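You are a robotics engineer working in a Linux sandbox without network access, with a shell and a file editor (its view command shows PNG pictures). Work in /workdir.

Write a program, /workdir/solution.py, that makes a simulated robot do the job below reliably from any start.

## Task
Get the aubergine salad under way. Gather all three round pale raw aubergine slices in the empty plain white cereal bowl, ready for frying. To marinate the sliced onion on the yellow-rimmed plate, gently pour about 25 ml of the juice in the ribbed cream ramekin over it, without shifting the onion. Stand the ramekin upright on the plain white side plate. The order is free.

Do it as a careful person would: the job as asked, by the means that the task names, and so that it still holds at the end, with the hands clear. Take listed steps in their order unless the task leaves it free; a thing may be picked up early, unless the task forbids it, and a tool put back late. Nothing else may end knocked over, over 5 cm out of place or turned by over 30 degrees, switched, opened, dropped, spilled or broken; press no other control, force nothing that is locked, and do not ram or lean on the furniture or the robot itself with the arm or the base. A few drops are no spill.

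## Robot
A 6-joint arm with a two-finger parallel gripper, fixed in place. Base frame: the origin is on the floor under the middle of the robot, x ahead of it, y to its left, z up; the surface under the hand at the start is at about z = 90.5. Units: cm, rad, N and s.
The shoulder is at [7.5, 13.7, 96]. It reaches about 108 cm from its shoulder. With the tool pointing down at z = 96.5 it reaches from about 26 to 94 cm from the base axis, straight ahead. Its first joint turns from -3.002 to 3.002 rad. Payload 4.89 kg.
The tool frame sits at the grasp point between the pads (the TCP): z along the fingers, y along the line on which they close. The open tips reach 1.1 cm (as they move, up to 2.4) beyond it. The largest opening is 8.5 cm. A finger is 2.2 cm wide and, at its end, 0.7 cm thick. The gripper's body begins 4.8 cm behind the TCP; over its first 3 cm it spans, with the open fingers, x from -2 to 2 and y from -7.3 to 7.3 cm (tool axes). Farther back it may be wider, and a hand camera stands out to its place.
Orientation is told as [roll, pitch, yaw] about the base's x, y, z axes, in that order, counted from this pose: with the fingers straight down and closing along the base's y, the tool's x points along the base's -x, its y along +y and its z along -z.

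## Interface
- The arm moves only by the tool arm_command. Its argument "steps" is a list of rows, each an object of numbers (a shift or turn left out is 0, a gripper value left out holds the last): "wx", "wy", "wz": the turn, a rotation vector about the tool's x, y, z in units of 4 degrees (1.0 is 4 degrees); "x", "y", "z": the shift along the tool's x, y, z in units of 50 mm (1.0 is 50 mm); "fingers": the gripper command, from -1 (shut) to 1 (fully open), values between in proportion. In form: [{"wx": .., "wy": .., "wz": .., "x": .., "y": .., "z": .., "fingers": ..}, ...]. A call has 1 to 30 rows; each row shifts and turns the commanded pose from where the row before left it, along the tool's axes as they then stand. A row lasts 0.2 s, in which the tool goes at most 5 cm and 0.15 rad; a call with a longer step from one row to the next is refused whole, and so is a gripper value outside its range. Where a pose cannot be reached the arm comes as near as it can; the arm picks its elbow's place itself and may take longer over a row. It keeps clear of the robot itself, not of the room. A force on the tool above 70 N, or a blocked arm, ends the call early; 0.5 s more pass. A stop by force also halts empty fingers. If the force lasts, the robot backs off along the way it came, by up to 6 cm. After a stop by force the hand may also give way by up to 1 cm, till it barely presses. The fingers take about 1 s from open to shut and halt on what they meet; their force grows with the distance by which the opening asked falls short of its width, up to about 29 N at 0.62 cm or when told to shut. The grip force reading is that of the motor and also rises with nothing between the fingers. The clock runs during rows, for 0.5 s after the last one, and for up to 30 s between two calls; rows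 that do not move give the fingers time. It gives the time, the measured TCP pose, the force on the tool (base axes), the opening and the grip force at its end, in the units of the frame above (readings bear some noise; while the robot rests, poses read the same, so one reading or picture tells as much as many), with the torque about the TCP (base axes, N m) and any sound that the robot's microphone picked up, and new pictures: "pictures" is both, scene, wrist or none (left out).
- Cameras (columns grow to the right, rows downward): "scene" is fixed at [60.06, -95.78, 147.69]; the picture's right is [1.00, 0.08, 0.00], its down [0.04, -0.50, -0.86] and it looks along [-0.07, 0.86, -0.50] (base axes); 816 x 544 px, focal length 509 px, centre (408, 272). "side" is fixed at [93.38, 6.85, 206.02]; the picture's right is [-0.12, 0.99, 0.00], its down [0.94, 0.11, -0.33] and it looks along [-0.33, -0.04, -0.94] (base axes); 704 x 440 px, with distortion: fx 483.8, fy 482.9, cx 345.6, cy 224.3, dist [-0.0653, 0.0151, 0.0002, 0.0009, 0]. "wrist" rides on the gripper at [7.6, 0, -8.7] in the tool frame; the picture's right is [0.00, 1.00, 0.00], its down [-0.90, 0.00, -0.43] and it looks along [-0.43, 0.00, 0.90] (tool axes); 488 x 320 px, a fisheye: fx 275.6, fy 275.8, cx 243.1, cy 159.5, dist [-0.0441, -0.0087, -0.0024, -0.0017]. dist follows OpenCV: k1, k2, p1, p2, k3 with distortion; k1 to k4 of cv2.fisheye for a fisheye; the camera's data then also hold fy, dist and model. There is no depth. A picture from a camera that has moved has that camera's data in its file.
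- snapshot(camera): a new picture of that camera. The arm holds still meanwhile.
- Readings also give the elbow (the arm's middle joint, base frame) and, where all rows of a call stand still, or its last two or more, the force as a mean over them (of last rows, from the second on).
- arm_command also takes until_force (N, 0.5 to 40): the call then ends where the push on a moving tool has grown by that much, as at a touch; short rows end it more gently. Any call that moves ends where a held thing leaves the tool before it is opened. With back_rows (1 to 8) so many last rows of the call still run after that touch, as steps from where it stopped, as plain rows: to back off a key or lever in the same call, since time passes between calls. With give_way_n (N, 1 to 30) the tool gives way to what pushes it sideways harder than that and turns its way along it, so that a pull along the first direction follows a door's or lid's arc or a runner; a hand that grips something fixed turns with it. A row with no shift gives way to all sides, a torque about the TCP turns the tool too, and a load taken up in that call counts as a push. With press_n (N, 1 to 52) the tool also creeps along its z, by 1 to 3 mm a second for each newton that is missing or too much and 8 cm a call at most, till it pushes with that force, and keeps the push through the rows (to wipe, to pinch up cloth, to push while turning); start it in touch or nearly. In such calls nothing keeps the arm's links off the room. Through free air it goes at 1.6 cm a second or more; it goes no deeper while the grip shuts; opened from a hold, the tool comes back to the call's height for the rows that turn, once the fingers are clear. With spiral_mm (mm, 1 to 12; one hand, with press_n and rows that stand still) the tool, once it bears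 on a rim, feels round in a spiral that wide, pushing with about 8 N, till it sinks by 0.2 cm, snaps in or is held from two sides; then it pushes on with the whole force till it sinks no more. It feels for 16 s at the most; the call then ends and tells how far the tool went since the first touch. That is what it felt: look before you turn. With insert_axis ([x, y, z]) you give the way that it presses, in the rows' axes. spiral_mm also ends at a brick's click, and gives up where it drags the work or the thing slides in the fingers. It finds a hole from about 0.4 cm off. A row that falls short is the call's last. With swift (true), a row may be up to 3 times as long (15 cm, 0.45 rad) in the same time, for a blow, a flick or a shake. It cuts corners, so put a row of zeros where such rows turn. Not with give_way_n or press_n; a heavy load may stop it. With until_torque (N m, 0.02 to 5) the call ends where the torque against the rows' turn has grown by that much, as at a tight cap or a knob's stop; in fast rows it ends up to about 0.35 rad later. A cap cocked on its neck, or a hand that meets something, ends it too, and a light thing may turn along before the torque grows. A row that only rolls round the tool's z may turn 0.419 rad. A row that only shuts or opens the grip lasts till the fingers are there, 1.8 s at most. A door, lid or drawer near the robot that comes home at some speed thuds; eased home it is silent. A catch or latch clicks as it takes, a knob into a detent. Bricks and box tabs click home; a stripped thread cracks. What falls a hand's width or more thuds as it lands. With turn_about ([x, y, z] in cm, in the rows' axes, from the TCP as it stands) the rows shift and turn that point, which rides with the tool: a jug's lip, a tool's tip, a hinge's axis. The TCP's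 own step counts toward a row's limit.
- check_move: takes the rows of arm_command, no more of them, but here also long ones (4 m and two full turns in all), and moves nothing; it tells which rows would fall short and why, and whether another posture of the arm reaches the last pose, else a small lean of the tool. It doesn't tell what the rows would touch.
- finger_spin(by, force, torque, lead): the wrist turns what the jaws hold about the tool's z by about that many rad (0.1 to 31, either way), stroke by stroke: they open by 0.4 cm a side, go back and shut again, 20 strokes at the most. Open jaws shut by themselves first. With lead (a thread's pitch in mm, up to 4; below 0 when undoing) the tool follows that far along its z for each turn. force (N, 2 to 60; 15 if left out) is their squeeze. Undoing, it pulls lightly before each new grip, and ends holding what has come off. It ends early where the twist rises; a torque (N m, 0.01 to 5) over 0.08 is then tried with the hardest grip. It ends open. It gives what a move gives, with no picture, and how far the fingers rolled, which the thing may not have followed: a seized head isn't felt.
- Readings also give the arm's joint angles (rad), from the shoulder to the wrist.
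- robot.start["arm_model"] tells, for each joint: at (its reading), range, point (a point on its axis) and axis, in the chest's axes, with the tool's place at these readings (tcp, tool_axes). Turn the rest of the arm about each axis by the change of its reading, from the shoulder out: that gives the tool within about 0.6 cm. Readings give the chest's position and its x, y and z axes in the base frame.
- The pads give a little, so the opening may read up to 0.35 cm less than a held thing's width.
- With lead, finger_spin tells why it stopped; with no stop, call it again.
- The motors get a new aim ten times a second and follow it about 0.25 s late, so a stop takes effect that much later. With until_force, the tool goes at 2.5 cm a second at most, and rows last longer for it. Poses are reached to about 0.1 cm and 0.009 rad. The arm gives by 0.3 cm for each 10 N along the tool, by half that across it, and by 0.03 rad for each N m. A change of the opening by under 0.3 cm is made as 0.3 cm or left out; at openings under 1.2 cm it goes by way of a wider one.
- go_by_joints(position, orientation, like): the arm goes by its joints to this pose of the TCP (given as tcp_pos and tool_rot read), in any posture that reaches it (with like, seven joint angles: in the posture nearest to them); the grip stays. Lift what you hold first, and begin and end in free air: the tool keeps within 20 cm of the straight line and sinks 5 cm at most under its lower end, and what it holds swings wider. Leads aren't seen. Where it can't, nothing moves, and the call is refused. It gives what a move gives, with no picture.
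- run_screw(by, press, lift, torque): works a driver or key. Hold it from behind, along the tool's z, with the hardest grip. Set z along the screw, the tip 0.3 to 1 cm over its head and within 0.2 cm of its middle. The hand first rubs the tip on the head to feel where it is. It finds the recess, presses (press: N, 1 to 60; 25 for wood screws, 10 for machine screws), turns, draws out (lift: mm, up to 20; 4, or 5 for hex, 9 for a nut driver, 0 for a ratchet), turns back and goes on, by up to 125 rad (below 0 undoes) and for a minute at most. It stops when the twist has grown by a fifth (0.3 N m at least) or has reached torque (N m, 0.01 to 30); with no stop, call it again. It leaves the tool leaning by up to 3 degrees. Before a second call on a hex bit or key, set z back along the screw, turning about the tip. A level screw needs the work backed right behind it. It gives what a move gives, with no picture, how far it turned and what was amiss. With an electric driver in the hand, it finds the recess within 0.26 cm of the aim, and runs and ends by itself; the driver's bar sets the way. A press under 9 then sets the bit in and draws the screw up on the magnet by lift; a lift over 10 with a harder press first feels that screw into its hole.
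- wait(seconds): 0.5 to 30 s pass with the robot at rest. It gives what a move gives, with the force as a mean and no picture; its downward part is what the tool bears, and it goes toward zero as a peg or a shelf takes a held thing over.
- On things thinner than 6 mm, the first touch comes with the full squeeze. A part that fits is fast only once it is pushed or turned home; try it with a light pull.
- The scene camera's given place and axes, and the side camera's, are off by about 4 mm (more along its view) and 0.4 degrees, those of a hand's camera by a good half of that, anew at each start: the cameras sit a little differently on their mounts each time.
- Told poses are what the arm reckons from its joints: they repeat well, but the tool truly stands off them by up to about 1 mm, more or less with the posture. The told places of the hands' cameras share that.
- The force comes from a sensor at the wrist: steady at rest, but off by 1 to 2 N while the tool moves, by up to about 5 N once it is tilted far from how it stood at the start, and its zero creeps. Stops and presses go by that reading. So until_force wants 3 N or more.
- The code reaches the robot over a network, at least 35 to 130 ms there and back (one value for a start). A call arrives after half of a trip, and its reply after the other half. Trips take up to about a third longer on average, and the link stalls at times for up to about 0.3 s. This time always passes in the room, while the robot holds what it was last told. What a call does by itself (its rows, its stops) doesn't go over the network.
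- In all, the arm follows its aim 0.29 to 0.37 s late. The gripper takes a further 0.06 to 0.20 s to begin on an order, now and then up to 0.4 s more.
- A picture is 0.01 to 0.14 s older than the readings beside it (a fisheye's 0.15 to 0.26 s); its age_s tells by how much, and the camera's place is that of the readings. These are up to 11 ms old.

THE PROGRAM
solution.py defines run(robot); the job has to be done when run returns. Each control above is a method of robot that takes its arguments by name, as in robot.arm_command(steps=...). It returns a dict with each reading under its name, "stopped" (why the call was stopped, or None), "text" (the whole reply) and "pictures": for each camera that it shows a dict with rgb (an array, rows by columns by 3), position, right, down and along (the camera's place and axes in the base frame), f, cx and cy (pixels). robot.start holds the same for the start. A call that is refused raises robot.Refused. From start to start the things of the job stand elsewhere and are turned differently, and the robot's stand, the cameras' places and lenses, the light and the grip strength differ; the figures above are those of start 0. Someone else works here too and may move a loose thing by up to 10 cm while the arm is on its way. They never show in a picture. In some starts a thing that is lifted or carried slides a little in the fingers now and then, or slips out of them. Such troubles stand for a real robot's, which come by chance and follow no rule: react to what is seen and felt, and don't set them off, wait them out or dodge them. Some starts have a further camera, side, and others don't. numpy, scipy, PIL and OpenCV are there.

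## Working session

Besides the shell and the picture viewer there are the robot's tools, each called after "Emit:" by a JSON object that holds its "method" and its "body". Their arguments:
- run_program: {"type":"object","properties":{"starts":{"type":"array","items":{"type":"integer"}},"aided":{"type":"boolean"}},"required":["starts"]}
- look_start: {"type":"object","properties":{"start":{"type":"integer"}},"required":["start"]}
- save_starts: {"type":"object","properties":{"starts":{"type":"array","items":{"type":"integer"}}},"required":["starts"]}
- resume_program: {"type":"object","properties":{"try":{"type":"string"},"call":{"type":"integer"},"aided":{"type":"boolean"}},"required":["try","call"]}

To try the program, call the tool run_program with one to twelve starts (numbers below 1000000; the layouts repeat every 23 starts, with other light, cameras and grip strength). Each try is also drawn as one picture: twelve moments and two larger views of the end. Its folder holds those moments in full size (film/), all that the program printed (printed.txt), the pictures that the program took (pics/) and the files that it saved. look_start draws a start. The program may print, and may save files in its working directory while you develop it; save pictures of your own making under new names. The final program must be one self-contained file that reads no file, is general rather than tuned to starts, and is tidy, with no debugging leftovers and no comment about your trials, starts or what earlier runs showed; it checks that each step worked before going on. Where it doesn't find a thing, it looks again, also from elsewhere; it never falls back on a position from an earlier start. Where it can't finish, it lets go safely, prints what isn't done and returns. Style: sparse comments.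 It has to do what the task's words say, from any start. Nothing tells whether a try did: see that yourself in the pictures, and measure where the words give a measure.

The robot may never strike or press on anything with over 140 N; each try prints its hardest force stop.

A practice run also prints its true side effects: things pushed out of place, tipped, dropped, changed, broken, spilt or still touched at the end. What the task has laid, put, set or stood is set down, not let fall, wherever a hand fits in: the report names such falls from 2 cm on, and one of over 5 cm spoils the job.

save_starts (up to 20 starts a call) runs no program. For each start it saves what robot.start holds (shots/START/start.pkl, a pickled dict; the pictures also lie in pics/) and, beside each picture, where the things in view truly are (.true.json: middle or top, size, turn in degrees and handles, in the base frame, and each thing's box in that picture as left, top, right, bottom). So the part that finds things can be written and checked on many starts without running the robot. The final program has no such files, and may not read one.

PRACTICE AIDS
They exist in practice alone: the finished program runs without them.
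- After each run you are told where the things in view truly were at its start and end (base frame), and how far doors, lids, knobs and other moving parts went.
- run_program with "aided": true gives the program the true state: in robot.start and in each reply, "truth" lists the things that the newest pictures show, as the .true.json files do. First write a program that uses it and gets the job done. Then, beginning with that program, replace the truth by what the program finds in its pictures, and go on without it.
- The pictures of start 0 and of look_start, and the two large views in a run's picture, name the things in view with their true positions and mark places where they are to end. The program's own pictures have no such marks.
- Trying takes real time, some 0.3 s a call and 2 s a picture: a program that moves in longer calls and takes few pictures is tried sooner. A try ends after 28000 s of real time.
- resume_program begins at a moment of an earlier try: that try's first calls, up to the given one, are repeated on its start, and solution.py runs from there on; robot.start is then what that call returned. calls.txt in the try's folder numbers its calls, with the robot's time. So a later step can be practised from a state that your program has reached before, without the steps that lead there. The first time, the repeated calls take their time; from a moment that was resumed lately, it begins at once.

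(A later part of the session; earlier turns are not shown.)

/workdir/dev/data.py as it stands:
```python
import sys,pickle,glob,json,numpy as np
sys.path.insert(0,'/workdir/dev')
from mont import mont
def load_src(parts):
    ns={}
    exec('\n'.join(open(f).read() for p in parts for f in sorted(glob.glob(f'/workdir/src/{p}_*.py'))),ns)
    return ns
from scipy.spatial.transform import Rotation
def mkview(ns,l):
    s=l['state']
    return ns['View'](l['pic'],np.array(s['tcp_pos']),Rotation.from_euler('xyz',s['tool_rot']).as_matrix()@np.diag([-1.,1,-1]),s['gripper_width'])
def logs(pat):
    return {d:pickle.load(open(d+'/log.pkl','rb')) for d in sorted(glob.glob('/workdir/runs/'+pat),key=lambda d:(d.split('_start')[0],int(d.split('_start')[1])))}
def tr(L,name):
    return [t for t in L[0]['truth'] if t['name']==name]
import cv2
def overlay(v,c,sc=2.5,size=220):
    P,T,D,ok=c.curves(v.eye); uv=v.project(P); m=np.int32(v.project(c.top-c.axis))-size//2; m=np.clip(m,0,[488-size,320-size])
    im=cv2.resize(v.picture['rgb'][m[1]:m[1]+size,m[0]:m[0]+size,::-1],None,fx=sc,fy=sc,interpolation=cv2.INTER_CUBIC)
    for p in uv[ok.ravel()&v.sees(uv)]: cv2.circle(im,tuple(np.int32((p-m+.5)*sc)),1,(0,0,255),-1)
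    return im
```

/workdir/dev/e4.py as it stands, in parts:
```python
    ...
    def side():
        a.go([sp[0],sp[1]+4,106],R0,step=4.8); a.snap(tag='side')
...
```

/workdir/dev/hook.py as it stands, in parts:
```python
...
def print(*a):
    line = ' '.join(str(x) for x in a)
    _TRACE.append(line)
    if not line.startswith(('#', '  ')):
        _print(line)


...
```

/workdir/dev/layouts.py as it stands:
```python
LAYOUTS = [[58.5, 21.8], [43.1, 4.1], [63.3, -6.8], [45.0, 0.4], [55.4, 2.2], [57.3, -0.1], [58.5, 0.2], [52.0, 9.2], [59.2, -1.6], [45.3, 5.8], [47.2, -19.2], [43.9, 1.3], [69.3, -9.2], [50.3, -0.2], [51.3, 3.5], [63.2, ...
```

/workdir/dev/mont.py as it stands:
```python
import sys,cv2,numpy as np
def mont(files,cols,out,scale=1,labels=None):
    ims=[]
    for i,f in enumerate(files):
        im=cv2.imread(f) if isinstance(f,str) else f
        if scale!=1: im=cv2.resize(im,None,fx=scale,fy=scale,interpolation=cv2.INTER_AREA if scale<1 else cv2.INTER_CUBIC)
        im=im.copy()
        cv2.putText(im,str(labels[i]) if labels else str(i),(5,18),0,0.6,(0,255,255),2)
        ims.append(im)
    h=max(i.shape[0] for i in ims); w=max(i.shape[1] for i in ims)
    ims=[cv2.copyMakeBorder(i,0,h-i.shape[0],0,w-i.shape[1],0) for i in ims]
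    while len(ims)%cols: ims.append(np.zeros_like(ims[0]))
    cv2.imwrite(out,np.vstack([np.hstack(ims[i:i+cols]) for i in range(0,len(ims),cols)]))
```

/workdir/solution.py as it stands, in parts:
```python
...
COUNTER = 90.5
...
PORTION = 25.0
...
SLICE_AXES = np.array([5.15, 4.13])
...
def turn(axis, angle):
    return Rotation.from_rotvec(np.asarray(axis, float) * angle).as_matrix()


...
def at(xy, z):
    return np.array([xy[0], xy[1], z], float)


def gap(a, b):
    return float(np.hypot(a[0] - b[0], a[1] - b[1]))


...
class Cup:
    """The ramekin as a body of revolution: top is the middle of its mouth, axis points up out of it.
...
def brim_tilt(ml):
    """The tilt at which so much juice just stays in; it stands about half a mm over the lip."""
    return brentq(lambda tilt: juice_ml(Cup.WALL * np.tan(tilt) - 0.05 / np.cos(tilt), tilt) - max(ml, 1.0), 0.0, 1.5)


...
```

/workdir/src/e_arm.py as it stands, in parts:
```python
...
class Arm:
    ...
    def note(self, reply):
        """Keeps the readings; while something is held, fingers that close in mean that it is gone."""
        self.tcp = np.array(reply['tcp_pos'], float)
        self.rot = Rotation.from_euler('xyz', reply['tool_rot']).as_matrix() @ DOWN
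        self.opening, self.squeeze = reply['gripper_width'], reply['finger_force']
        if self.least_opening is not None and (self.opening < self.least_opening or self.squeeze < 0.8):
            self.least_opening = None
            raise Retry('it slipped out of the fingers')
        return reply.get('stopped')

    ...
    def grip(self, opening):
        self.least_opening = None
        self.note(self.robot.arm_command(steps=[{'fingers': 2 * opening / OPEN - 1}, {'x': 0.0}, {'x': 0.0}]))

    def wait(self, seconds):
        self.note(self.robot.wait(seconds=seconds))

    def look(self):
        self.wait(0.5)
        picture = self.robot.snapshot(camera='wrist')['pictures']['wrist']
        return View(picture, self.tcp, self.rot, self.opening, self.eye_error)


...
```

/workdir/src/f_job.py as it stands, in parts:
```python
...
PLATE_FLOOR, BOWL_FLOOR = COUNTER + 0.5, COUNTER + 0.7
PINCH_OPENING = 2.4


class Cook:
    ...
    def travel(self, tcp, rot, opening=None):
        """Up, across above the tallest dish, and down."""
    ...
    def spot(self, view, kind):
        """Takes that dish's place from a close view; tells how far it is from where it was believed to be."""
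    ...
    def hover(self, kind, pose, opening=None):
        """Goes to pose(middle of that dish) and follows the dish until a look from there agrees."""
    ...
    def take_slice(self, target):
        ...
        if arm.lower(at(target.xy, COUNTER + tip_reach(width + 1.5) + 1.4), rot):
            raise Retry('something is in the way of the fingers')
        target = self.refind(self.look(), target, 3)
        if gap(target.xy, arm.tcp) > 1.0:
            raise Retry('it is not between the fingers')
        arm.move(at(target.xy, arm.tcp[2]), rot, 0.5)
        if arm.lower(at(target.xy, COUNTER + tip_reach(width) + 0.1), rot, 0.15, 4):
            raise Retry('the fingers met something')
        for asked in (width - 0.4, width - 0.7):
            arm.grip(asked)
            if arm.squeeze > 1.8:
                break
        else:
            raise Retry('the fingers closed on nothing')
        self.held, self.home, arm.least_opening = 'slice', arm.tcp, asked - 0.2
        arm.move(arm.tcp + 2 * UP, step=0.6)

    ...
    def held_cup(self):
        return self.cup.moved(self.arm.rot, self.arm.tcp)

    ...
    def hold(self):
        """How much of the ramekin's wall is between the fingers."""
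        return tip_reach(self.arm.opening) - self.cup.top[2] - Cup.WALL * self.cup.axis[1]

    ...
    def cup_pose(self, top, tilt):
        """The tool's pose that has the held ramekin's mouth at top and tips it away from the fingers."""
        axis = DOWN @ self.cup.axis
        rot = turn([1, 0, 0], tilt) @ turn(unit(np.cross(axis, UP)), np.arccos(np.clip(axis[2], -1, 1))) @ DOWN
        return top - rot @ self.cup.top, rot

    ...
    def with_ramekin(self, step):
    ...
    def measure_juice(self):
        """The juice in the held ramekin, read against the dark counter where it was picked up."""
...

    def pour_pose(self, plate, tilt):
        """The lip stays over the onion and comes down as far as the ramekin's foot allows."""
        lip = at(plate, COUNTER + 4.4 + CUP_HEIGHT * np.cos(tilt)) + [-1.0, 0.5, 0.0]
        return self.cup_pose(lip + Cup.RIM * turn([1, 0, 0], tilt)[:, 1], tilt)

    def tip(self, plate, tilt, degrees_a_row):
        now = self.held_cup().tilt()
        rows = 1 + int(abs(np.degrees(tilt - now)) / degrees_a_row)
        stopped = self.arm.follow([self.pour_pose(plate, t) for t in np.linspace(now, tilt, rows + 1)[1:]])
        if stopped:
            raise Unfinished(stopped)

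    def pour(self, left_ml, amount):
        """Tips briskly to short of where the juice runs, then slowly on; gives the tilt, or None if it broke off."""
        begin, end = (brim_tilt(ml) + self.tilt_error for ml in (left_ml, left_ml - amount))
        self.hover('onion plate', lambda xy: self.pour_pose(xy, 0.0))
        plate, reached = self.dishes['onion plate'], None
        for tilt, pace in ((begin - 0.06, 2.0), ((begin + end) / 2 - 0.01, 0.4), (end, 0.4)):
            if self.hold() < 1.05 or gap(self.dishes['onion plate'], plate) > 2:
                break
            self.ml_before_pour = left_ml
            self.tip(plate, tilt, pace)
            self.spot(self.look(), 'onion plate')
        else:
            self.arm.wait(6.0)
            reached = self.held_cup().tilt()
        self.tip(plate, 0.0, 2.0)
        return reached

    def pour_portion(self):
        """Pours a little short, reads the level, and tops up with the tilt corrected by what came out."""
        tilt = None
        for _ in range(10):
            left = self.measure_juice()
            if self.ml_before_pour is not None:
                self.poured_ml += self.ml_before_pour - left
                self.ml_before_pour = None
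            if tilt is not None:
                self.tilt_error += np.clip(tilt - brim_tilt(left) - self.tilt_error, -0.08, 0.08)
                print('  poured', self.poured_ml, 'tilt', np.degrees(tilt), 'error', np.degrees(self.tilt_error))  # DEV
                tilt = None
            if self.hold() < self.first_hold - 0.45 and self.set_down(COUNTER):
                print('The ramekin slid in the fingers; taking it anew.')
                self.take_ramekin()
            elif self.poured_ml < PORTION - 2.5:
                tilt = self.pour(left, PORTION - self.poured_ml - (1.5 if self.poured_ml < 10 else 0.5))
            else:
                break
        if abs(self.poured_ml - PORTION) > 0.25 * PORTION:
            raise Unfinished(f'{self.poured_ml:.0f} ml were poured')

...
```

```bash
cd /workdir; cat dev/heaps.py dev/onion.py; ls runs | tail -30; python3 - <<'E'
import json,glob
t=json.load(open(glob.glob('shots/1/pics/*scene*.true.json')[0]))
t=t if isinstance(t,list) else t.get('things',t)
for x in t: print({k:v for k,v in x.items() if k!='box'})
E
```

```text
from data import *
ns=load_src('ab')
g=np.arange(-8,8,0.05); x,y=np.meshgrid(g,g,indexing='ij')
rows=[]
for d,L in logs(sys.argv[1]+'_*').items():
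    plate=[t['centre'] for l in L for t in l['truth'] if t['name']=='yellow-rimmed plate'][0]
    P=np.stack([x+plate[0],y+plate[1],0*x+92.1],-1)
    def plan(l):
        v=mkview(ns,l); return cv2.remap(l['pic']['rgb'][...,::-1].copy(),np.float32(v.project(P)),None,cv2.INTER_CUBIC)
    E=[l for l in L if l['cam']=='wrist' and l['state']['tcp_pos'][2]>104.5 and abs(l['state']['tool_rot'][0])<0.15 and l['tag']!='hover']
    a,b=plan(E[0]),plan(E[-1])
    def c(a):
        a=cv2.GaussianBlur(a.astype(np.float32),(0,0),2); return a/a.mean((0,1))*128
    s,_=cv2.phaseCorrelate(c(a)[...,1].copy(),c(b)[...,1].copy())
    b=cv2.warpAffine(b,np.float32([[1,0,-s[0]],[0,1,-s[1]]]),b.shape[:2],borderMode=cv2.BORDER_REPLICATE)
    name=open(d+'/printed.txt').read().strip().split('\n')[-1].split()[0]
    rows.append((name,d.split('start')[1],b,np.clip(128+2*(c(b)-c(a)),0,255).astype(np.uint8),a))
rows.sort(key=lambda r:r[0])
ims=[];lab=[]
for n,s,b,df,a in rows: ims+=[b,df]; lab+=[f'{n} {s}','']
mont(ims,6,'/workdir/dev/a.png',0.95,lab)
cv2.imwrite('/workdir/dev/b.png',cv2.resize(rows[0][4],None,fx=3,fy=3,interpolation=cv2.INTER_CUBIC))
from data import *
np.set_printoptions(linewidth=200,precision=2,suppress=True)
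for pat in sys.argv[1:]:
  for d,L in logs(pat).items():
    tracks=[]
    for i,l in enumerate(L):
        for t in l['truth'] or []:
            if 'size' in t and any(w in t['name'] for w in ('onion','chilli')) and 'peel' not in t['name'] and 'plate' not in t['name']:
                c=np.array(t['centre']); 
                cand=[k for k in tracks if k[0]['name']==t['name'] and k[0]['size']==t['size']]
                cand=[k for k in cand if k[-1]['i']!=i and np.linalg.norm(np.array(k[-1]['centre'])-c)<2.5]
                t=dict(t,i=i,t=l['state']['time_s'],tag=l['tag'])
                if cand: min(cand,key=lambda k:np.linalg.norm(np.array(k[-1]['centre'])-c)).append(t)
                else: tracks.append([t])
    pours=[l['state']['time_s'] for l in L if l['tag']=='pour']
    if not pours: continue
    both=[k for k in tracks if k[0]['t']<=pours[0] and k[-1]['t']>pours[0]]
    print(d.split('/')[-1],'tracks',len(tracks),'across',len(both),'pour at',pours)
    for k in tracks:
        mv=np.linalg.norm(np.array(k[-1]['centre'])-k[0]['centre']); dt=abs(k[-1].get('tilt',0)-k[0].get('tilt',0)); dy=abs((k[-1].get('yaw',0)-k[0].get('yaw',0)+180)%360-180)
        if mv>0.25 or dt>3 or dy>5:
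            print('  ',k[0]['name'][:14],' -> '.join(f"[{t['t']:.0f}s {t['centre']} y{t.get('yaw')} t{t.get('tilt')}]" for t in (k[0],k[-1])))
012_start5
012_start6
012_start7
012_start8
012_start9
013_start0
013_start1
013_start10
013_start11
013_start2
013_start3
013_start4
013_start5
013_start6
013_start7
013_start8
013_start9
014_start12
014_start13
014_start14
014_start15
014_start16
014_start17
014_start18
014_start19
014_start20
014_start21
014_start22
014_start26
015_start10
{'name': 'raw aubergine slice', 'centre': [54.2, 20.2, 90.8], 'size': [5.2, 4.2, 0.6], 'yaw': -61.0, 'tilt': 0, 'foot_top_z': [90.5, 91.1]}
{'name': 'cereal bowl', 'centre': [62.0, 41.8, 93.9], 'size': [15.0, 14.8, 6.8], 'yaw': -75.0, 'tilt': 0, 'foot_top_z': [90.5, 97.3]}
{'name': 'raw aubergine slice', 'centre': [43.9, 29.5, 90.8], 'size': [5.2, 4.1, 0.6], 'yaw': 87.0, 'tilt': 0, 'foot_top_z': [90.5, 91.1]}
{'name': 'raw aubergine slice', 'centre': [39.6, 15.6, 90.8], 'size': [5.1, 4.1, 0.6], 'yaw': 34.0, 'tilt': 0, 'foot_top_z': [90.5, 91.1]}
{'name': 'ramekin', 'centre': [43.1, 4.1, 92.8], 'size': [9.0, 8.8, 4.6], 'yaw': 27.0, 'tilt': 0, 'foot_top_z': [90.5, 95.1]}
{'name': 'yellow-rimmed plate', 'centre': [77.8, 2.8, 91.8], 'size': [23.2, 23.2, 2.6], 'yaw': -90.0, 'tilt': 0, 'foot_top_z': [90.5, 93.1]}
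{'name': 'side plate', 'centre': [49.7, -24.1, 91.5], 'size': [20.0, 19.7, 2.0], 'yaw': 100.0, 'tilt': 0, 'foot_top_z': [90.5, 92.5]}
{'name': 'onion sliver', 'centre': [72.0, 3.0, 91.7], 'size': [2.9, 0.7, 0.3], 'yaw': 69.0, 'tilt': 28, 'foot_top_z': [91.1, 92.4]}
{'name': 'inner onion layer', 'centre': [72.5, 0.1, 92.0], 'size': [2.3, 1.2, 0.4], 'yaw': -48.0, 'tilt': 12, 'foot_top_z': [91.5, 92.4]}
{'name': 'middle onion layer', 'centre': [72.7, 0.1, 91.9], 'size': [3.0, 1.6, 0.4], 'yaw': -48.0, 'tilt': 12, 'foot_top_z': [91.4, 92.4]}
{'name': 'outer onion layer', 'centre': [72.0, 1.7, 91.5], 'size': [3.8, 1.9, 0.4], 'yaw': -35.0, 'tilt': 12, 'foot_top_z': [91.0, 92.1]}
{'name': 'outer onion layer', 'centre': [73.1, 3.9, 92.0], 'size': [3.3, 1.6, 0.4], 'yaw': 100.0, 'tilt': 7, 'foot_top_z': [91.6, 92.4]}
{'name': 'outer onion layer', 'centre': [73.0, 0.2, 91.9], 'size': [3.8, 2.0, 0.4], 'yaw': -48.0, 'tilt': 12, 'foot_top_z': [91.3, 92.4]}
{'name': 'outer onion layer', 'centre': [73.6, -2.0, 91.5], 'size': [3.8, 1.4, 0.4], 'yaw': 126.0, 'tilt': 9, 'foot_top_z': [91.1, 91.9]}
{'name': 'red onion piece', 'centre': [74.3, 5.5, 92.1], 'size': [3.2, 2.3, 0.6], 'yaw': -123.0, 'tilt': 40, 'foot_top_z': [90.8, 93.5]}
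{'name': 'onion heart', 'centre': [75.9, 2.5, 92.8], 'size': [1.7, 0.9, 0.4], 'yaw': -64.0, 'tilt': 6, 'foot_top_z': [92.5, 93.1]}
```

```bash
cd /workdir/dev; python3 heaps.py 014; python3 - <<'E'
import cv2
b=cv2.imread('/workdir/dev/b.png')
# rows = x (-8..8), cols = y
def px(x,y): return int((y+8)*60),int((x+8)*60)
for o in [(-0.9,-5.8),(-2.4,-5.5),(-4,-4.5),(-2.5,-4.8),(0,0)]:
    cv2.circle(b,px(*o),8,(0,255,0),2); cv2.putText(b,str(o),px(*o),0,0.5,(255,0,0),1)
cv2.imwrite('/workdir/dev/b.png',b)
E
```

```text
(no output)
```

View /workdir/dev/b.png

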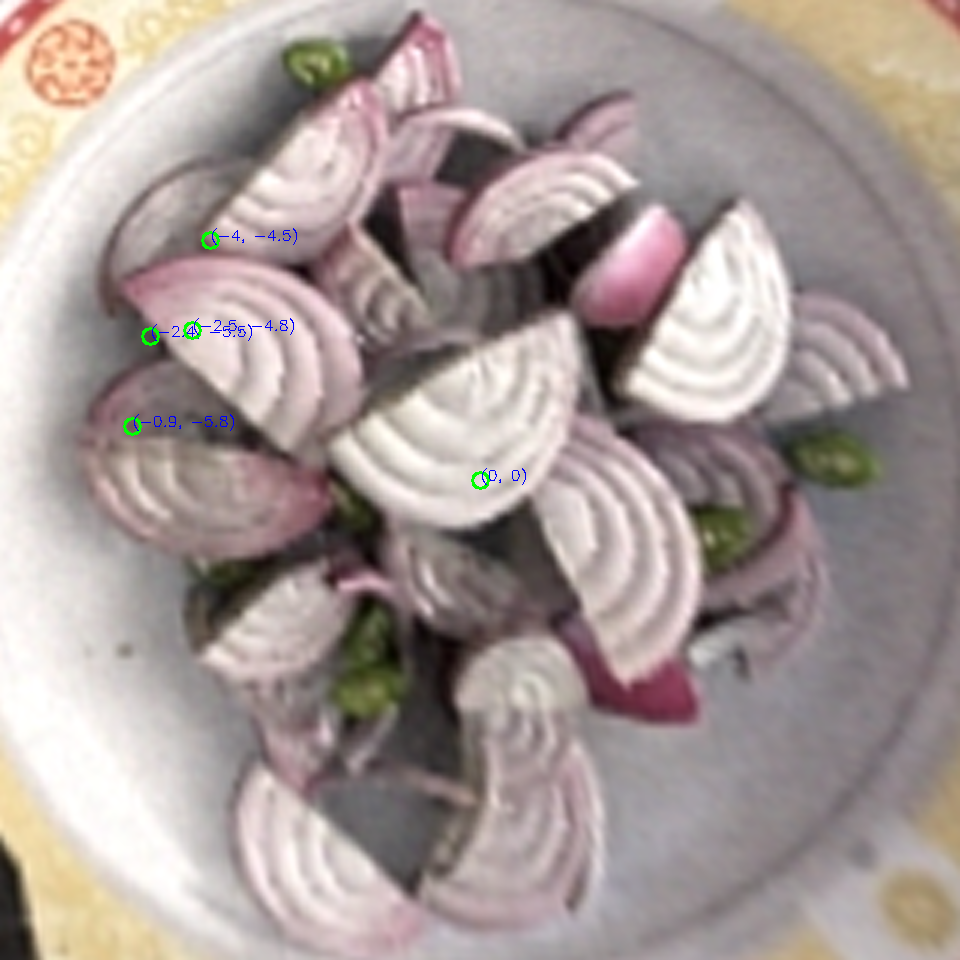

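```bash
cd /workdir; cp -r src dev/src_008; python3 - <<'E'
import re
p='src/f_job.py'; s=open(p).read()

s=s.replace("""PINCH_OPENING = 2.4
""","""PINCH_OPENING = 2.4
DRIP_SPOT = np.array([-0.9, -5.2])
""")

s=s.replace("""        for asked in (width - 0.4, width - 0.7):
            arm.grip(asked)
            if arm.squeeze > 1.8:
                break
        else:
""","""        # The flesh is soft and the fingers make no small steps, so each slightly tighter grip starts from a loose one.
        for asked in np.arange(width - 0.23, SLICE_AXES[1] - 0.6, -0.1):
            arm.grip(asked + 0.4)
            arm.grip(asked)
            if arm.squeeze > 1.2:
                break
        else:
""")

a=s.index("    def pour_pose(self"); b=s.index("    def tip(self")
s=s[:a]+'''    def pour_pose(self, plate, tilt):
        """Slow juice runs down the outer wall and drips from the foot, which stays close over the heap's low side."""
        foot = at(plate + DRIP_SPOT, COUNTER + 3.3 + 1.5 * max(0.0, 1 - tilt / 0.45))
        return self.cup_pose(foot + turn([1, 0, 0], tilt) @ [0.0, Cup.FOOT, Cup.FOOT_DEPTH], tilt)

'''+s[b:]

a=s.index("    def pour(self"); b=s.index("    def pour_portion(self")
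s=s[:a]+'''    def pour(self, left_ml, amount):
        """Tips briskly to short of where the juice runs, then drip by drip; gives the tilt, or None if it broke off."""
        begin, end = (brim_tilt(ml) + self.tilt_error for ml in (left_ml, left_ml - amount))
        self.hover('onion plate', lambda xy: self.pour_pose(xy, 0.0))
        plate, reached = self.dishes['onion plate'], None
        dripping = np.linspace(begin - 0.04, end, 4)
        for tilt, pace in zip([begin - 0.09, *dripping], (2.0, 0.4, 0.1, 0.1, 0.1)):
            if self.hold() < 1.05 or gap(self.dishes['onion plate'], plate) > 2:
                break
            self.ml_before_pour = left_ml
            self.tip(plate, tilt, pace)
            self.spot(self.look(), 'onion plate')
        else:
            self.arm.wait(1.0)
            reached = self.held_cup().tilt()
        self.tip(plate, 0.0, 2.5)
        return reached

'''+s[b:]
s=s.replace("""            elif self.poured_ml < PORTION - 2.5:
                tilt = self.pour(left, PORTION - self.poured_ml - (1.5 if self.poured_ml < 10 else 0.5))""",
"""            elif self.poured_ml < PORTION - 3.0:
                tilt = self.pour(left, PORTION - self.poured_ml - 0.7)""")
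open(p,'w').write(s)
p='src/e_arm.py'; s=open(p).read()
s=s.replace("self.squeeze < 0.8","self.squeeze < 0.35")
open(p,'w').write(s)
E
cat > dev/x3.py <<'E'


def _run(robot):
    cook = Cook(robot)
    arm = cook.arm
    for t in robot.start['truth']:
        kind = {'ramekin': 'ramekin', 'yellow-rimmed plate': 'onion plate', 'cereal bowl': 'bowl', 'side plate': 'side plate'}.get(t['name'])
        if kind:
            cook.dishes[kind] = np.array(t['centre'][:2])
    layout = int(np.argmin([gap(cook.dishes['ramekin'], xy) for xy in LAYOUTS]))

    def on_counter():
        left = cook.measure_juice()
        plate = cook.home[:2] - DRIP_SPOT + [0, -3.0]
        cook.travel(*cook.pour_pose(plate, 0.0))
        begin, end = brim_tilt(left), brim_tilt(left - 25)
        cook.tip(plate, begin - 0.09, 2.0)
        cook.tip(plate, begin - 0.04, 0.4)
        cook.tip(plate, end, 0.15)
        arm.wait(2)
        cook.tip(plate, 0.0, 2.5)
        print('had', round(left, 1), 'poured', round(left - cook.measure_juice(), 1))

    def on_onion():
        left = cook.measure_juice()
        cook.hover('onion plate', lambda xy: cook.pour_pose(xy, 0.0))
        plate = cook.dishes['onion plate']
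        begin, end = brim_tilt(left), brim_tilt(left - 25)
        cook.tip(plate, begin - 0.09, 2.0)
        print('spot', cook.spot(cook.look(), 'onion plate'))
        cook.tip(plate, begin - 0.04, 0.4)
        for t in np.linspace(begin - 0.04, end, 7)[1:]:
            cook.tip(plate, t, 0.1)
            robot.snapshot(camera='scene')
        print('spot', cook.spot(cook.look(), 'onion plate'))
        cook.tip(plate, 0.0, 2.5)
        print('onion', plate, 'had', round(left, 1), 'poured', round(left - cook.measure_juice(), 1))
    cook.with_ramekin(on_onion if layout in (1, 5, 6) else on_counter)
E
cat src/*.py dev/hook.py dev/layouts.py dev/x3.py > solution.py; python3 -c "import ast;ast.parse(open('solution.py').read())"; python3 - <<'E'
import json,glob
for s in range(0,40):
    f=glob.glob(f'/workdir/shots/{s}/pics/*scene.json')
    if f:
        j=json.load(open(f[0])); print(s,j.get('position'),j.get('f'))
E
```

```text
0 [60.06, -95.78, 147.69] 508.7
1 [13.0, 87.77, 135.13] 743.7
2 [47.82, 111.99, 129.59] 685.5
3 [76.5, 129.22, 138.99] 747.3
4 [85.11, 85.83, 142.74] 747.3
5 [42.7, 100.02, 126.6] 655.5
6 [13.45, 88.75, 134.7] 675.2
7 [29.47, 98.16, 126.78] 673.5
8 [42.36, -90.44, 146.68] 540.9
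9 [78.1, -83.52, 124.59] 657.2
10 [67.6, 97.54, 143.18] 713.7
11 [90.21, -77.77, 129.37] 641.0
12 [14.1, 79.25, 139.12] 737.3
13 [100.32, 90.43, 146.52] 715.8
14 [-11.44, 54.69, 147.84] 747.3
15 [30.28, 101.08, 139.05] 643.0
16 [36.59, -72.19, 134.0] 710.9
17 [95.68, -90.51, 141.53] 550.4
18 [90.46, -84.32, 132.32] 601.2
19 [-6.9, 74.2, 139.03] 691.3
20 [5.05, 142.57, 133.91] 747.3
21 [101.27, -71.85, 144.67] 564.2
22 [46.46, 94.8, 141.98] 691.0
23 [-18.34, 56.16, 147.4] 652.8
24 [18.33, 129.21, 129.12] 747.3
25 [12.18, 94.94, 149.79] 586.7
26 [88.56, 88.22, 138.28] 747.3
27 [57.36, -89.43, 142.75] 564.0
28 [10.94, 80.23, 150.15] 614.0
29 [1.62, 77.68, 142.03] 644.6
30 [63.06, 132.68, 148.75] 747.3
31 [62.34, -96.9, 128.57] 621.9
32 [101.46, 87.24, 132.69] 694.8
33 [79.34, 96.12, 140.15] 707.0
34 [73.41, -79.17, 142.85] 544.3
35 [108.45, 82.64, 134.86] 739.0
36 [40.81, 129.64, 157.89] 747.3
37 [5.82, 74.36, 141.69] 704.6
38 [95.71, -76.66, 145.63] 554.5
39 [14.18, -66.41, 125.43] 697.7
```

```bash
cd /workdir; sed -i 's/layout in (1, 5, 6)/layout in (1, 14, 0)/' dev/x3.py; cat src/*.py dev/hook.py dev/layouts.py dev/x3.py > solution.py
```

```text
(no output)
```

Emit:
{"method": "run_program", "body": {"starts": [1,14,23,2,3,4,5], "aided": true}}

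```text
start 1: the program ran to its end; ended at 83 s after 45 calls; force stops 0; side effects: ramekin is still touched; picture: runs/016_start1/film.png
truly, at the start (base frame, cm): raw aubergine slice middle [54.2, 20.2, 90.8], turned -61.0 degrees; cereal bowl middle [62.0, 41.8, 93.9], turned -75.0 degrees; raw aubergine slice middle [43.9, 29.5, 90.8], turned 87.0 degrees; raw aubergine slice middle [39.6, 15.6, 90.8], turned 34.0 degrees; ramekin middle [43.1, 4.1, 92.8], turned 27.0 degrees; yellow-rimmed plate middle [77.8, 2.8, 91.8], turned -90.0 degrees; side plate middle [49.7, -24.1, 91.5], turned 100.0 degrees; onion sliver middle [72.0, 3.0, 91.7], turned 69.0 degrees; inner onion layer middle [72.5, 0.1, 92.0], turned -48.0 degrees; middle onion layer middle [72.7, 0.1, 91.9], turned -48.0 degrees; outer onion layer middle [72.0, 1.7, 91.5], turned -35.0 degrees; outer onion layer middle [73.1, 3.9, 92.0], turned 100.0 degrees; outer onion layer middle [73.0, 0.2, 91.9], turned -48.0 degrees; outer onion layer middle [73.6, -2.0, 91.5], turned 126.0 degrees; red onion piece middle [74.3, 5.5, 92.1], turned -123.0 degrees; onion heart middle [75.9, 2.5, 92.8], turned -64.0 degrees
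truly, at the end (base frame, cm): raw aubergine slice middle [54.2, 20.2, 90.8], turned -61.0 degrees; cereal bowl middle [62.0, 41.8, 93.9], turned -75.0 degrees; raw aubergine slice middle [43.9, 29.5, 90.8], turned 87.0 degrees; raw aubergine slice middle [39.6, 15.6, 90.8], turned 34.0 degrees; ramekin middle [43.1, 4.2, 93.1], turned 26.0 degrees; yellow-rimmed plate middle [77.8, 2.8, 91.8], turned -90.0 degrees; side plate middle [49.7, -24.1, 91.5], turned 100.0 degrees; onion sliver middle [72.1, 3.0, 91.8], turned 69.0 degrees; outer onion layer middle [72.0, 1.7, 91.6], turned -36.0 degrees; outer onion layer middle [73.2, 4.0, 92.0], turned 101.0 degrees; inner onion layer middle [72.5, 0.2, 92.0], turned -49.0 degrees; middle onion layer middle [72.7, 0.2, 91.9], turned -49.0 degrees; outer onion layer middle [72.9, 0.2, 91.9], turned -49.0 degrees; red onion piece middle [74.2, 5.5, 91.9], turned -124.0 degrees; onion heart middle [74.6, 6.7, 92.0], turned -48.0 degrees; inner onion layer middle [74.8, 6.8, 92.0], turned -48.0 degrees
spot 0.06801404461999756
spot 0.03329819549873978
onion [77.64  2.86] had 63.9 poured 22.3

start 14: the program ran to its end; ended at 83 s after 45 calls; force stops 0; side effects: ramekin is still touched; picture: runs/016_start14/film.png
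truly, at the start (base frame, cm): raw aubergine slice middle [58.6, 24.0, 90.8], turned -177.0 degrees; cereal bowl middle [54.2, 38.3, 93.9], turned 82.0 degrees; raw aubergine slice middle [48.6, 14.4, 90.8], turned -59.0 degrees; raw aubergine slice middle [45.6, 22.2, 90.8], turned 148.0 degrees; ramekin middle [51.3, 3.5, 92.8], turned 115.0 degrees; yellow-rimmed plate middle [82.8, 2.8, 91.8], turned -90.0 degrees; side plate middle [55.5, -33.0, 91.5], turned -165.0 degrees; onion sliver middle [77.0, 3.0, 91.7], turned 69.0 degrees; outer onion layer middle [78.1, 3.9, 92.0], turned 100.0 degrees; outer onion layer middle [77.0, 1.7, 91.5], turned -35.0 degrees; red onion piece middle [79.3, 5.5, 92.1], turned -123.0 degrees; fried aubergine slice middle [79.7, 20.5, 93.4], turned -90.0 degrees; inner onion layer middle [77.5, 0.1, 92.0], turned -48.0 degrees; onion heart middle [79.6, 6.7, 92.0], turned -48.0 degrees; inner onion layer middle [79.9, 6.8, 92.1], turned -47.0 degrees; middle onion layer middle [77.7, 0.1, 91.9], turned -48.0 degrees
truly, at the end (base frame, cm): raw aubergine slice middle [58.6, 24.0, 90.8], turned -177.0 degrees; cereal bowl middle [54.2, 38.3, 93.9], turned 82.0 degrees; raw aubergine slice middle [48.6, 14.4, 90.8], turned -59.0 degrees; raw aubergine slice middle [45.6, 22.2, 90.8], turned 148.0 degrees; ramekin middle [51.2, 3.4, 94.6], turned 117.0 degrees; yellow-rimmed plate middle [82.8, 2.8, 91.8], turned -90.0 degrees; side plate middle [55.5, -33.0, 91.5], turned -165.0 degrees; onion sliver middle [77.0, 3.0, 91.8], turned 69.0 degrees; outer onion layer middle [77.0, 1.7, 91.6], turned -35.0 degrees; outer onion layer middle [78.1, 4.0, 92.0], turned 100.0 degrees; inner onion layer middle [77.5, 0.2, 92.0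], turned -49.0 degrees; middle onion layer middle [77.7, 0.2, 91.9], turned -49.0 degrees; outer onion layer middle [77.9, 0.2, 91.9], turned -49.0 degrees; red onion piece middle [79.2, 5.5, 92.0], turned -124.0 degrees; onion heart middle [79.6, 6.7, 92.0], turned -48.0 degrees; inner onion layer middle [79.8, 6.8, 92.1], turned -48.0 degrees
spot 0.07676875070406002
spot 0.023528332595947266
onion [82.91  2.94] had 64.2 poured 24.8

start 23: the program ran to its end; ended at 77 s after 45 calls; force stops 0; side effects: ramekin is still touched; picture: runs/016_start23/film.png
truly, at the start (base frame, cm): raw aubergine slice middle [46.2, 21.0, 90.8], turned 56.0 degrees; cereal bowl middle [52.8, 42.7, 93.9], turned -66.0 degrees; raw aubergine slice middle [64.9, 11.7, 90.8], turned -143.0 degrees; raw aubergine slice middle [46.7, 6.7, 90.8], turned -112.0 degrees; ramekin middle [58.5, 21.8, 92.8], turned 179.0 degrees; yellow-rimmed plate middle [82.8, 2.8, 91.8], turned -90.0 degrees; side plate middle [54.1, -40.0, 91.5], turned 138.0 degrees
truly, at the end (base frame, cm): raw aubergine slice middle [46.2, 21.0, 90.8], turned 56.0 degrees; cereal bowl middle [52.8, 42.7, 93.9], turned -66.0 degrees; raw aubergine slice middle [64.9, 11.7, 90.8], turned -143.0 degrees; raw aubergine slice middle [46.7, 6.7, 90.8], turned -112.0 degrees; ramekin middle [58.5, 21.8, 94.7], turned 180.0 degrees; yellow-rimmed plate middle [82.8, 2.8, 91.8], turned -90.0 degrees; side plate middle [54.1, -40.0, 91.5], turned 138.0 degrees; fried aubergine strip middle [79.4, 24.8, 93.2], turned -106.0 degrees; fried aubergine slice middle [79.8, 26.5, 93.3], turned -52.0 degrees; fried aubergine slice middle [80.0, 23.7, 93.0], turned 167.0 degrees; fried aubergine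 slice middle [81.2, 20.5, 93.6], turned 170.0 degrees; fried aubergine slice middle [81.9, 24.2, 93.6], turned -13.0 degrees; fried aubergine strip middle [81.9, 20.8, 93.9], turned 142.0 degrees; fried aubergine slice middle [82.6, 23.0, 94.3], turned 62.0 degrees; gold-banded bowl middle [82.8, 22.6, 93.0], turned -90.0 degrees; fried aubergine slice middle [83.9, 22.1, 93.7], turned 58.0 degrees
spot 0.02332777763424496
spot 0.07482763836101385
onion [82.93  2.65] had 75.7 poured 25.7

start 2: the program ran to its end; ended at 56 s after 27 calls; force stops 0; side effects: spilled 23 ml or g; ramekin is still touched; something was spilt; picture: runs/016_start2/film.png
truly, at the start (base frame, cm): raw aubergine slice middle [47.7, 7.6, 90.8], turned 119.0 degrees; cereal bowl middle [48.1, 57.0, 93.9], turned 175.0 degrees; raw aubergine slice middle [55.8, 11.5, 90.8], turned -129.0 degrees; raw aubergine slice middle [44.9, 32.0, 90.8], turned -30.0 degrees; ramekin middle [63.3, -6.8, 92.8], turned -105.0 degrees; yellow-rimmed plate middle [82.8, 2.8, 91.8], turned -90.0 degrees; side plate middle [53.8, -28.6, 91.5], turned 113.0 degrees; inner onion layer middle [77.5, 0.1, 92.0], turned -48.0 degrees; outer onion layer middle [78.1, 3.9, 92.0], turned 100.0 degrees; outer onion layer middle [77.0, 1.7, 91.5], turned -35.0 degrees; middle onion layer middle [77.7, 0.1, 91.9], turned -48.0 degrees; outer onion layer middle [78.0, 0.2, 91.9], turned -48.0 degrees; outer onion layer middle [78.6, -2.0, 91.5], turned 126.0 degrees; red onion piece middle [79.3, 5.5, 92.1], turned -123.0 degrees; inner onion layer middle [79.9, 6.8, 92.1], turned -47.0 degrees; outer onion layer middle [80.4, -0.7, 92.1], turned 41.0 degrees
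truly, at the end (base frame, cm): raw aubergine slice middle [47.7, 7.6, 90.8], turned 119.0 degrees; cereal bowl middle [48.1, 57.0, 93.9], turned 175.0 degrees; raw aubergine slice middle [55.8, 11.5, 90.8], turned -129.0 degrees; raw aubergine slice middle [44.9, 32.0, 90.8], turned -30.0 degrees; ramekin middle [63.2, -6.8, 94.5], turned -103.0 degrees; yellow-rimmed plate middle [82.8, 2.8, 91.8], turned -90.0 degrees; side plate middle [53.8, -28.6, 91.5], turned 113.0 degrees; inner onion layer middle [77.5, 0.1, 92.0], turned -48.0 degrees; outer onion layer middle [77.0, 1.7, 91.5], turned -35.0 degrees; middle onion layer middle [77.7, 0.1, 91.9], turned -48.0 degrees; outer onion layer middle [78.6, -2.0, 91.5], turned 126.0 degrees; outer onion layer middle [78.0, 0.2, 91.9], turned -48.0 degrees; outer onion layer middle [78.1, 3.9, 92.0], turned 100.0 degrees; inner onion layer middle [80.5, -1.3, 92.1], turned 41.0 degrees; middle onion layer middle [80.4, -1.0, 92.1], turned 41.0 degrees; outer onion layer middle [80.4, -0.7, 92.1], turned 41.0 degrees
had 60.4 poured 20.2

start 3: the program ran to its end; ended at 57 s after 27 calls; force stops 0; side effects: spilled 28 ml or g; ramekin is still touched; something was spilt; picture: runs/016_start3/film.png
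truly, at the start (base frame, cm): raw aubergine slice middle [39.6, 28.0, 90.8], turned 49.0 degrees; cereal bowl middle [57.9, 41.4, 93.9], turned -72.0 degrees; raw aubergine slice middle [58.1, 4.4, 90.8], turned 160.0 degrees; raw aubergine slice middle [42.8, 16.9, 90.8], turned 163.0 degrees; ramekin middle [45.0, 0.4, 92.8], turned 151.0 degrees; yellow-rimmed plate middle [77.8, 2.8, 91.8], turned -90.0 degrees; side plate middle [49.2, -35.6, 91.5], turned 8.0 degrees
truly, at the end (base frame, cm): raw aubergine slice middle [39.6, 28.0, 90.8], turned 49.0 degrees; cereal bowl middle [57.9, 41.4, 93.9], turned -72.0 degrees; raw aubergine slice middle [58.1, 4.4, 90.8], turned 160.0 degrees; raw aubergine slice middle [42.8, 16.9, 90.8], turned 163.0 degrees; ramekin middle [44.9, 0.6, 94.6], turned 154.0 degrees; yellow-rimmed plate middle [77.8, 2.8, 91.8], turned -90.0 degrees; side plate middle [49.2, -35.6, 91.5], turned 8.0 degrees; outer onion layer middle [73.1, 3.9, 92.0], turned 100.0 degrees; inner onion layer middle [72.5, 0.1, 92.0], turned -48.0 degrees; middle onion layer middle [72.7, 0.1, 91.9], turned -48.0 degrees; outer onion layer middle [73.0, 0.2, 91.9], turned -48.0 degrees; red onion piece middle [74.3, 5.5, 92.1], turned -123.0 degrees; inner onion layer middle [74.9, 6.7, 92.1], turned -48.0 degrees; middle onion layer middle [75.0, 6.8, 92.1], turned -47.0 degrees; outer onion layer middle [75.2, 6.9, 92.2], turned -47.0 degrees; outer onion layer middle [75.4, -0.7, 92.1], turned 41.0 degrees
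had 66.1 poured 25.2

start 4: the program ran to its end; ended at 57 s after 27 calls; force stops 0; side effects: spilled 30 ml or g; ramekin is still touched; something was spilt; picture: runs/016_start4/film.png
truly, at the start (base frame, cm): raw aubergine slice middle [60.6, 12.9, 90.8], turned -79.0 degrees; cereal bowl middle [58.7, 35.8, 93.9], turned 4.0 degrees; raw aubergine slice middle [44.4, 6.0, 90.8], turned 2.0 degrees; raw aubergine slice middle [62.5, 21.8, 90.8], turned 124.0 degrees; ramekin middle [55.4, 2.2, 92.8], turned -38.0 degrees; yellow-rimmed plate middle [82.8, 2.8, 91.8], turned -90.0 degrees; side plate middle [49.8, -33.0, 91.5], turned -94.0 degrees; teaspoon middle [80.0, -26.5, 91.2], turned 3.0 degrees; tongs middle [83.7, -32.6, 92.0], turned -2.0 degrees
truly, at the end (base frame, cm): raw aubergine slice middle [60.6, 12.9, 90.8], turned -79.0 degrees; cereal bowl middle [58.7, 35.8, 93.9], turned 4.0 degrees; raw aubergine slice middle [44.4, 6.0, 90.8], turned 2.0 degrees; raw aubergine slice middle [62.5, 21.8, 90.8], turned 124.0 degrees; ramekin middle [55.4, 2.2, 94.6], turned -35.0 degrees; yellow-rimmed plate middle [82.8, 2.8, 91.8], turned -90.0 degrees; side plate middle [49.8, -33.0, 91.5], turned -94.0 degrees; onion sliver middle [77.0, 3.0, 91.7], turned 69.0 degrees; middle onion layer middle [76.8, 1.6, 91.6], turned -35.0 degrees; outer onion layer middle [77.0, 1.7, 91.5], turned -35.0 degrees; outer onion layer middle [77.9, 5.2, 91.4], turned 145.0 degrees; outer onion layer middle [78.1, 3.9, 92.0], turned 100.0 degrees; onion heart middle [77.2, 0.1, 92.0], turned -48.0 degrees; inner onion layer middle [77.5, 0.1, 92.0], turned -48.0 degrees; middle onion layer middle [77.7, 0.1, 91.9], turned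 -48.0 degrees; outer onion layer middle [78.0, 0.2, 91.9], turned -48.0 degrees
had 67.5 poured 27.1

start 5: the program ran to its end; ended at 57 s after 27 calls; force stops 0; side effects: spilled 27 ml or g; ramekin is still touched; something was spilt; picture: runs/016_start5/film.png
truly, at the start (base frame, cm): raw aubergine slice middle [62.9, 24.1, 90.8], turned -105.0 degrees; cereal bowl middle [55.7, 46.8, 93.9], turned -86.0 degrees; raw aubergine slice middle [51.5, 28.6, 90.8], turned 65.0 degrees; raw aubergine slice middle [51.3, 13.1, 90.8], turned -41.0 degrees; ramekin middle [57.3, -0.1, 92.8], turned 116.0 degrees; yellow-rimmed plate middle [82.8, 2.8, 91.8], turned -90.0 degrees; side plate middle [52.8, -36.8, 91.5], turned -74.0 degrees
truly, at the end (base frame, cm): raw aubergine slice middle [62.9, 24.1, 90.8], turned -105.0 degrees; cereal bowl middle [55.7, 46.8, 93.9], turned -86.0 degrees; raw aubergine slice middle [51.5, 28.6, 90.8], turned 65.0 degrees; raw aubergine slice middle [51.3, 13.1, 90.8], turned -41.0 degrees; ramekin middle [57.3, -0.1, 94.6], turned 113.0 degrees; yellow-rimmed plate middle [82.8, 2.8, 91.8], turned -90.0 degrees; side plate middle [52.8, -36.8, 91.5], turned -74.0 degrees; outer onion layer middle [77.0, 1.7, 91.5], turned -35.0 degrees; outer onion layer middle [78.1, 3.9, 92.0], turned 100.0 degrees; outer onion layer middle [78.0, 0.2, 91.9], turned -48.0 degrees; red onion piece middle [79.3, 5.5, 92.1], turned -123.0 degrees; inner onion layer middle [79.9, 6.7, 92.1], turned -48.0 degrees; middle onion layer middle [80.0, 6.8, 92.1], turned -47.0 degrees; outer onion layer middle [80.2, 6.9, 92.2], turned -47.0 degrees; outer onion layer middle [80.4, -0.7, 92.1], turned 41.0 degrees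; middle onion layer middle [80.4, -1.0, 92.1], turned 41.0 degrees
had 64.7 poured 22.9
```

```bash
cd /workdir/dev; cat > prof.py <<'E'
from data import *
ims=[];lab=[]
for d,L in logs(sys.argv[1]+'_*').items():
    S=[l for l in L if l['cam']=='scene']
    if not S: continue
    plate=[t['centre'] for l in L for t in l['truth'] if t['name']=='yellow-rimmed plate'][0]
    for l in S[1:]:
        p=l['pic']; A=np.array([p['right'],p['down'],p['along']])
        def pr(q):
            c=A@(np.array(q)-p['position']); return np.array([p['f']*c[0]/c[2]+p['cx'],p['f']*c[1]/c[2]+p['cy']])
        c=pr([plate[0]-0.9,plate[1]-4,94]); u,v=int(c[0]),int(c[1]); k=5
        im=cv2.resize(p['rgb'][v-36:v+36,u-42:u+42,::-1],None,fx=k,fy=k,interpolation=cv2.INTER_CUBIC)
        ims.append(im); lab.append(d.split('start')[1])
mont(ims,5,'/workdir/dev/a.png',0.9,lab)
E
python3 prof.py 016
```

```text
(no output)
```

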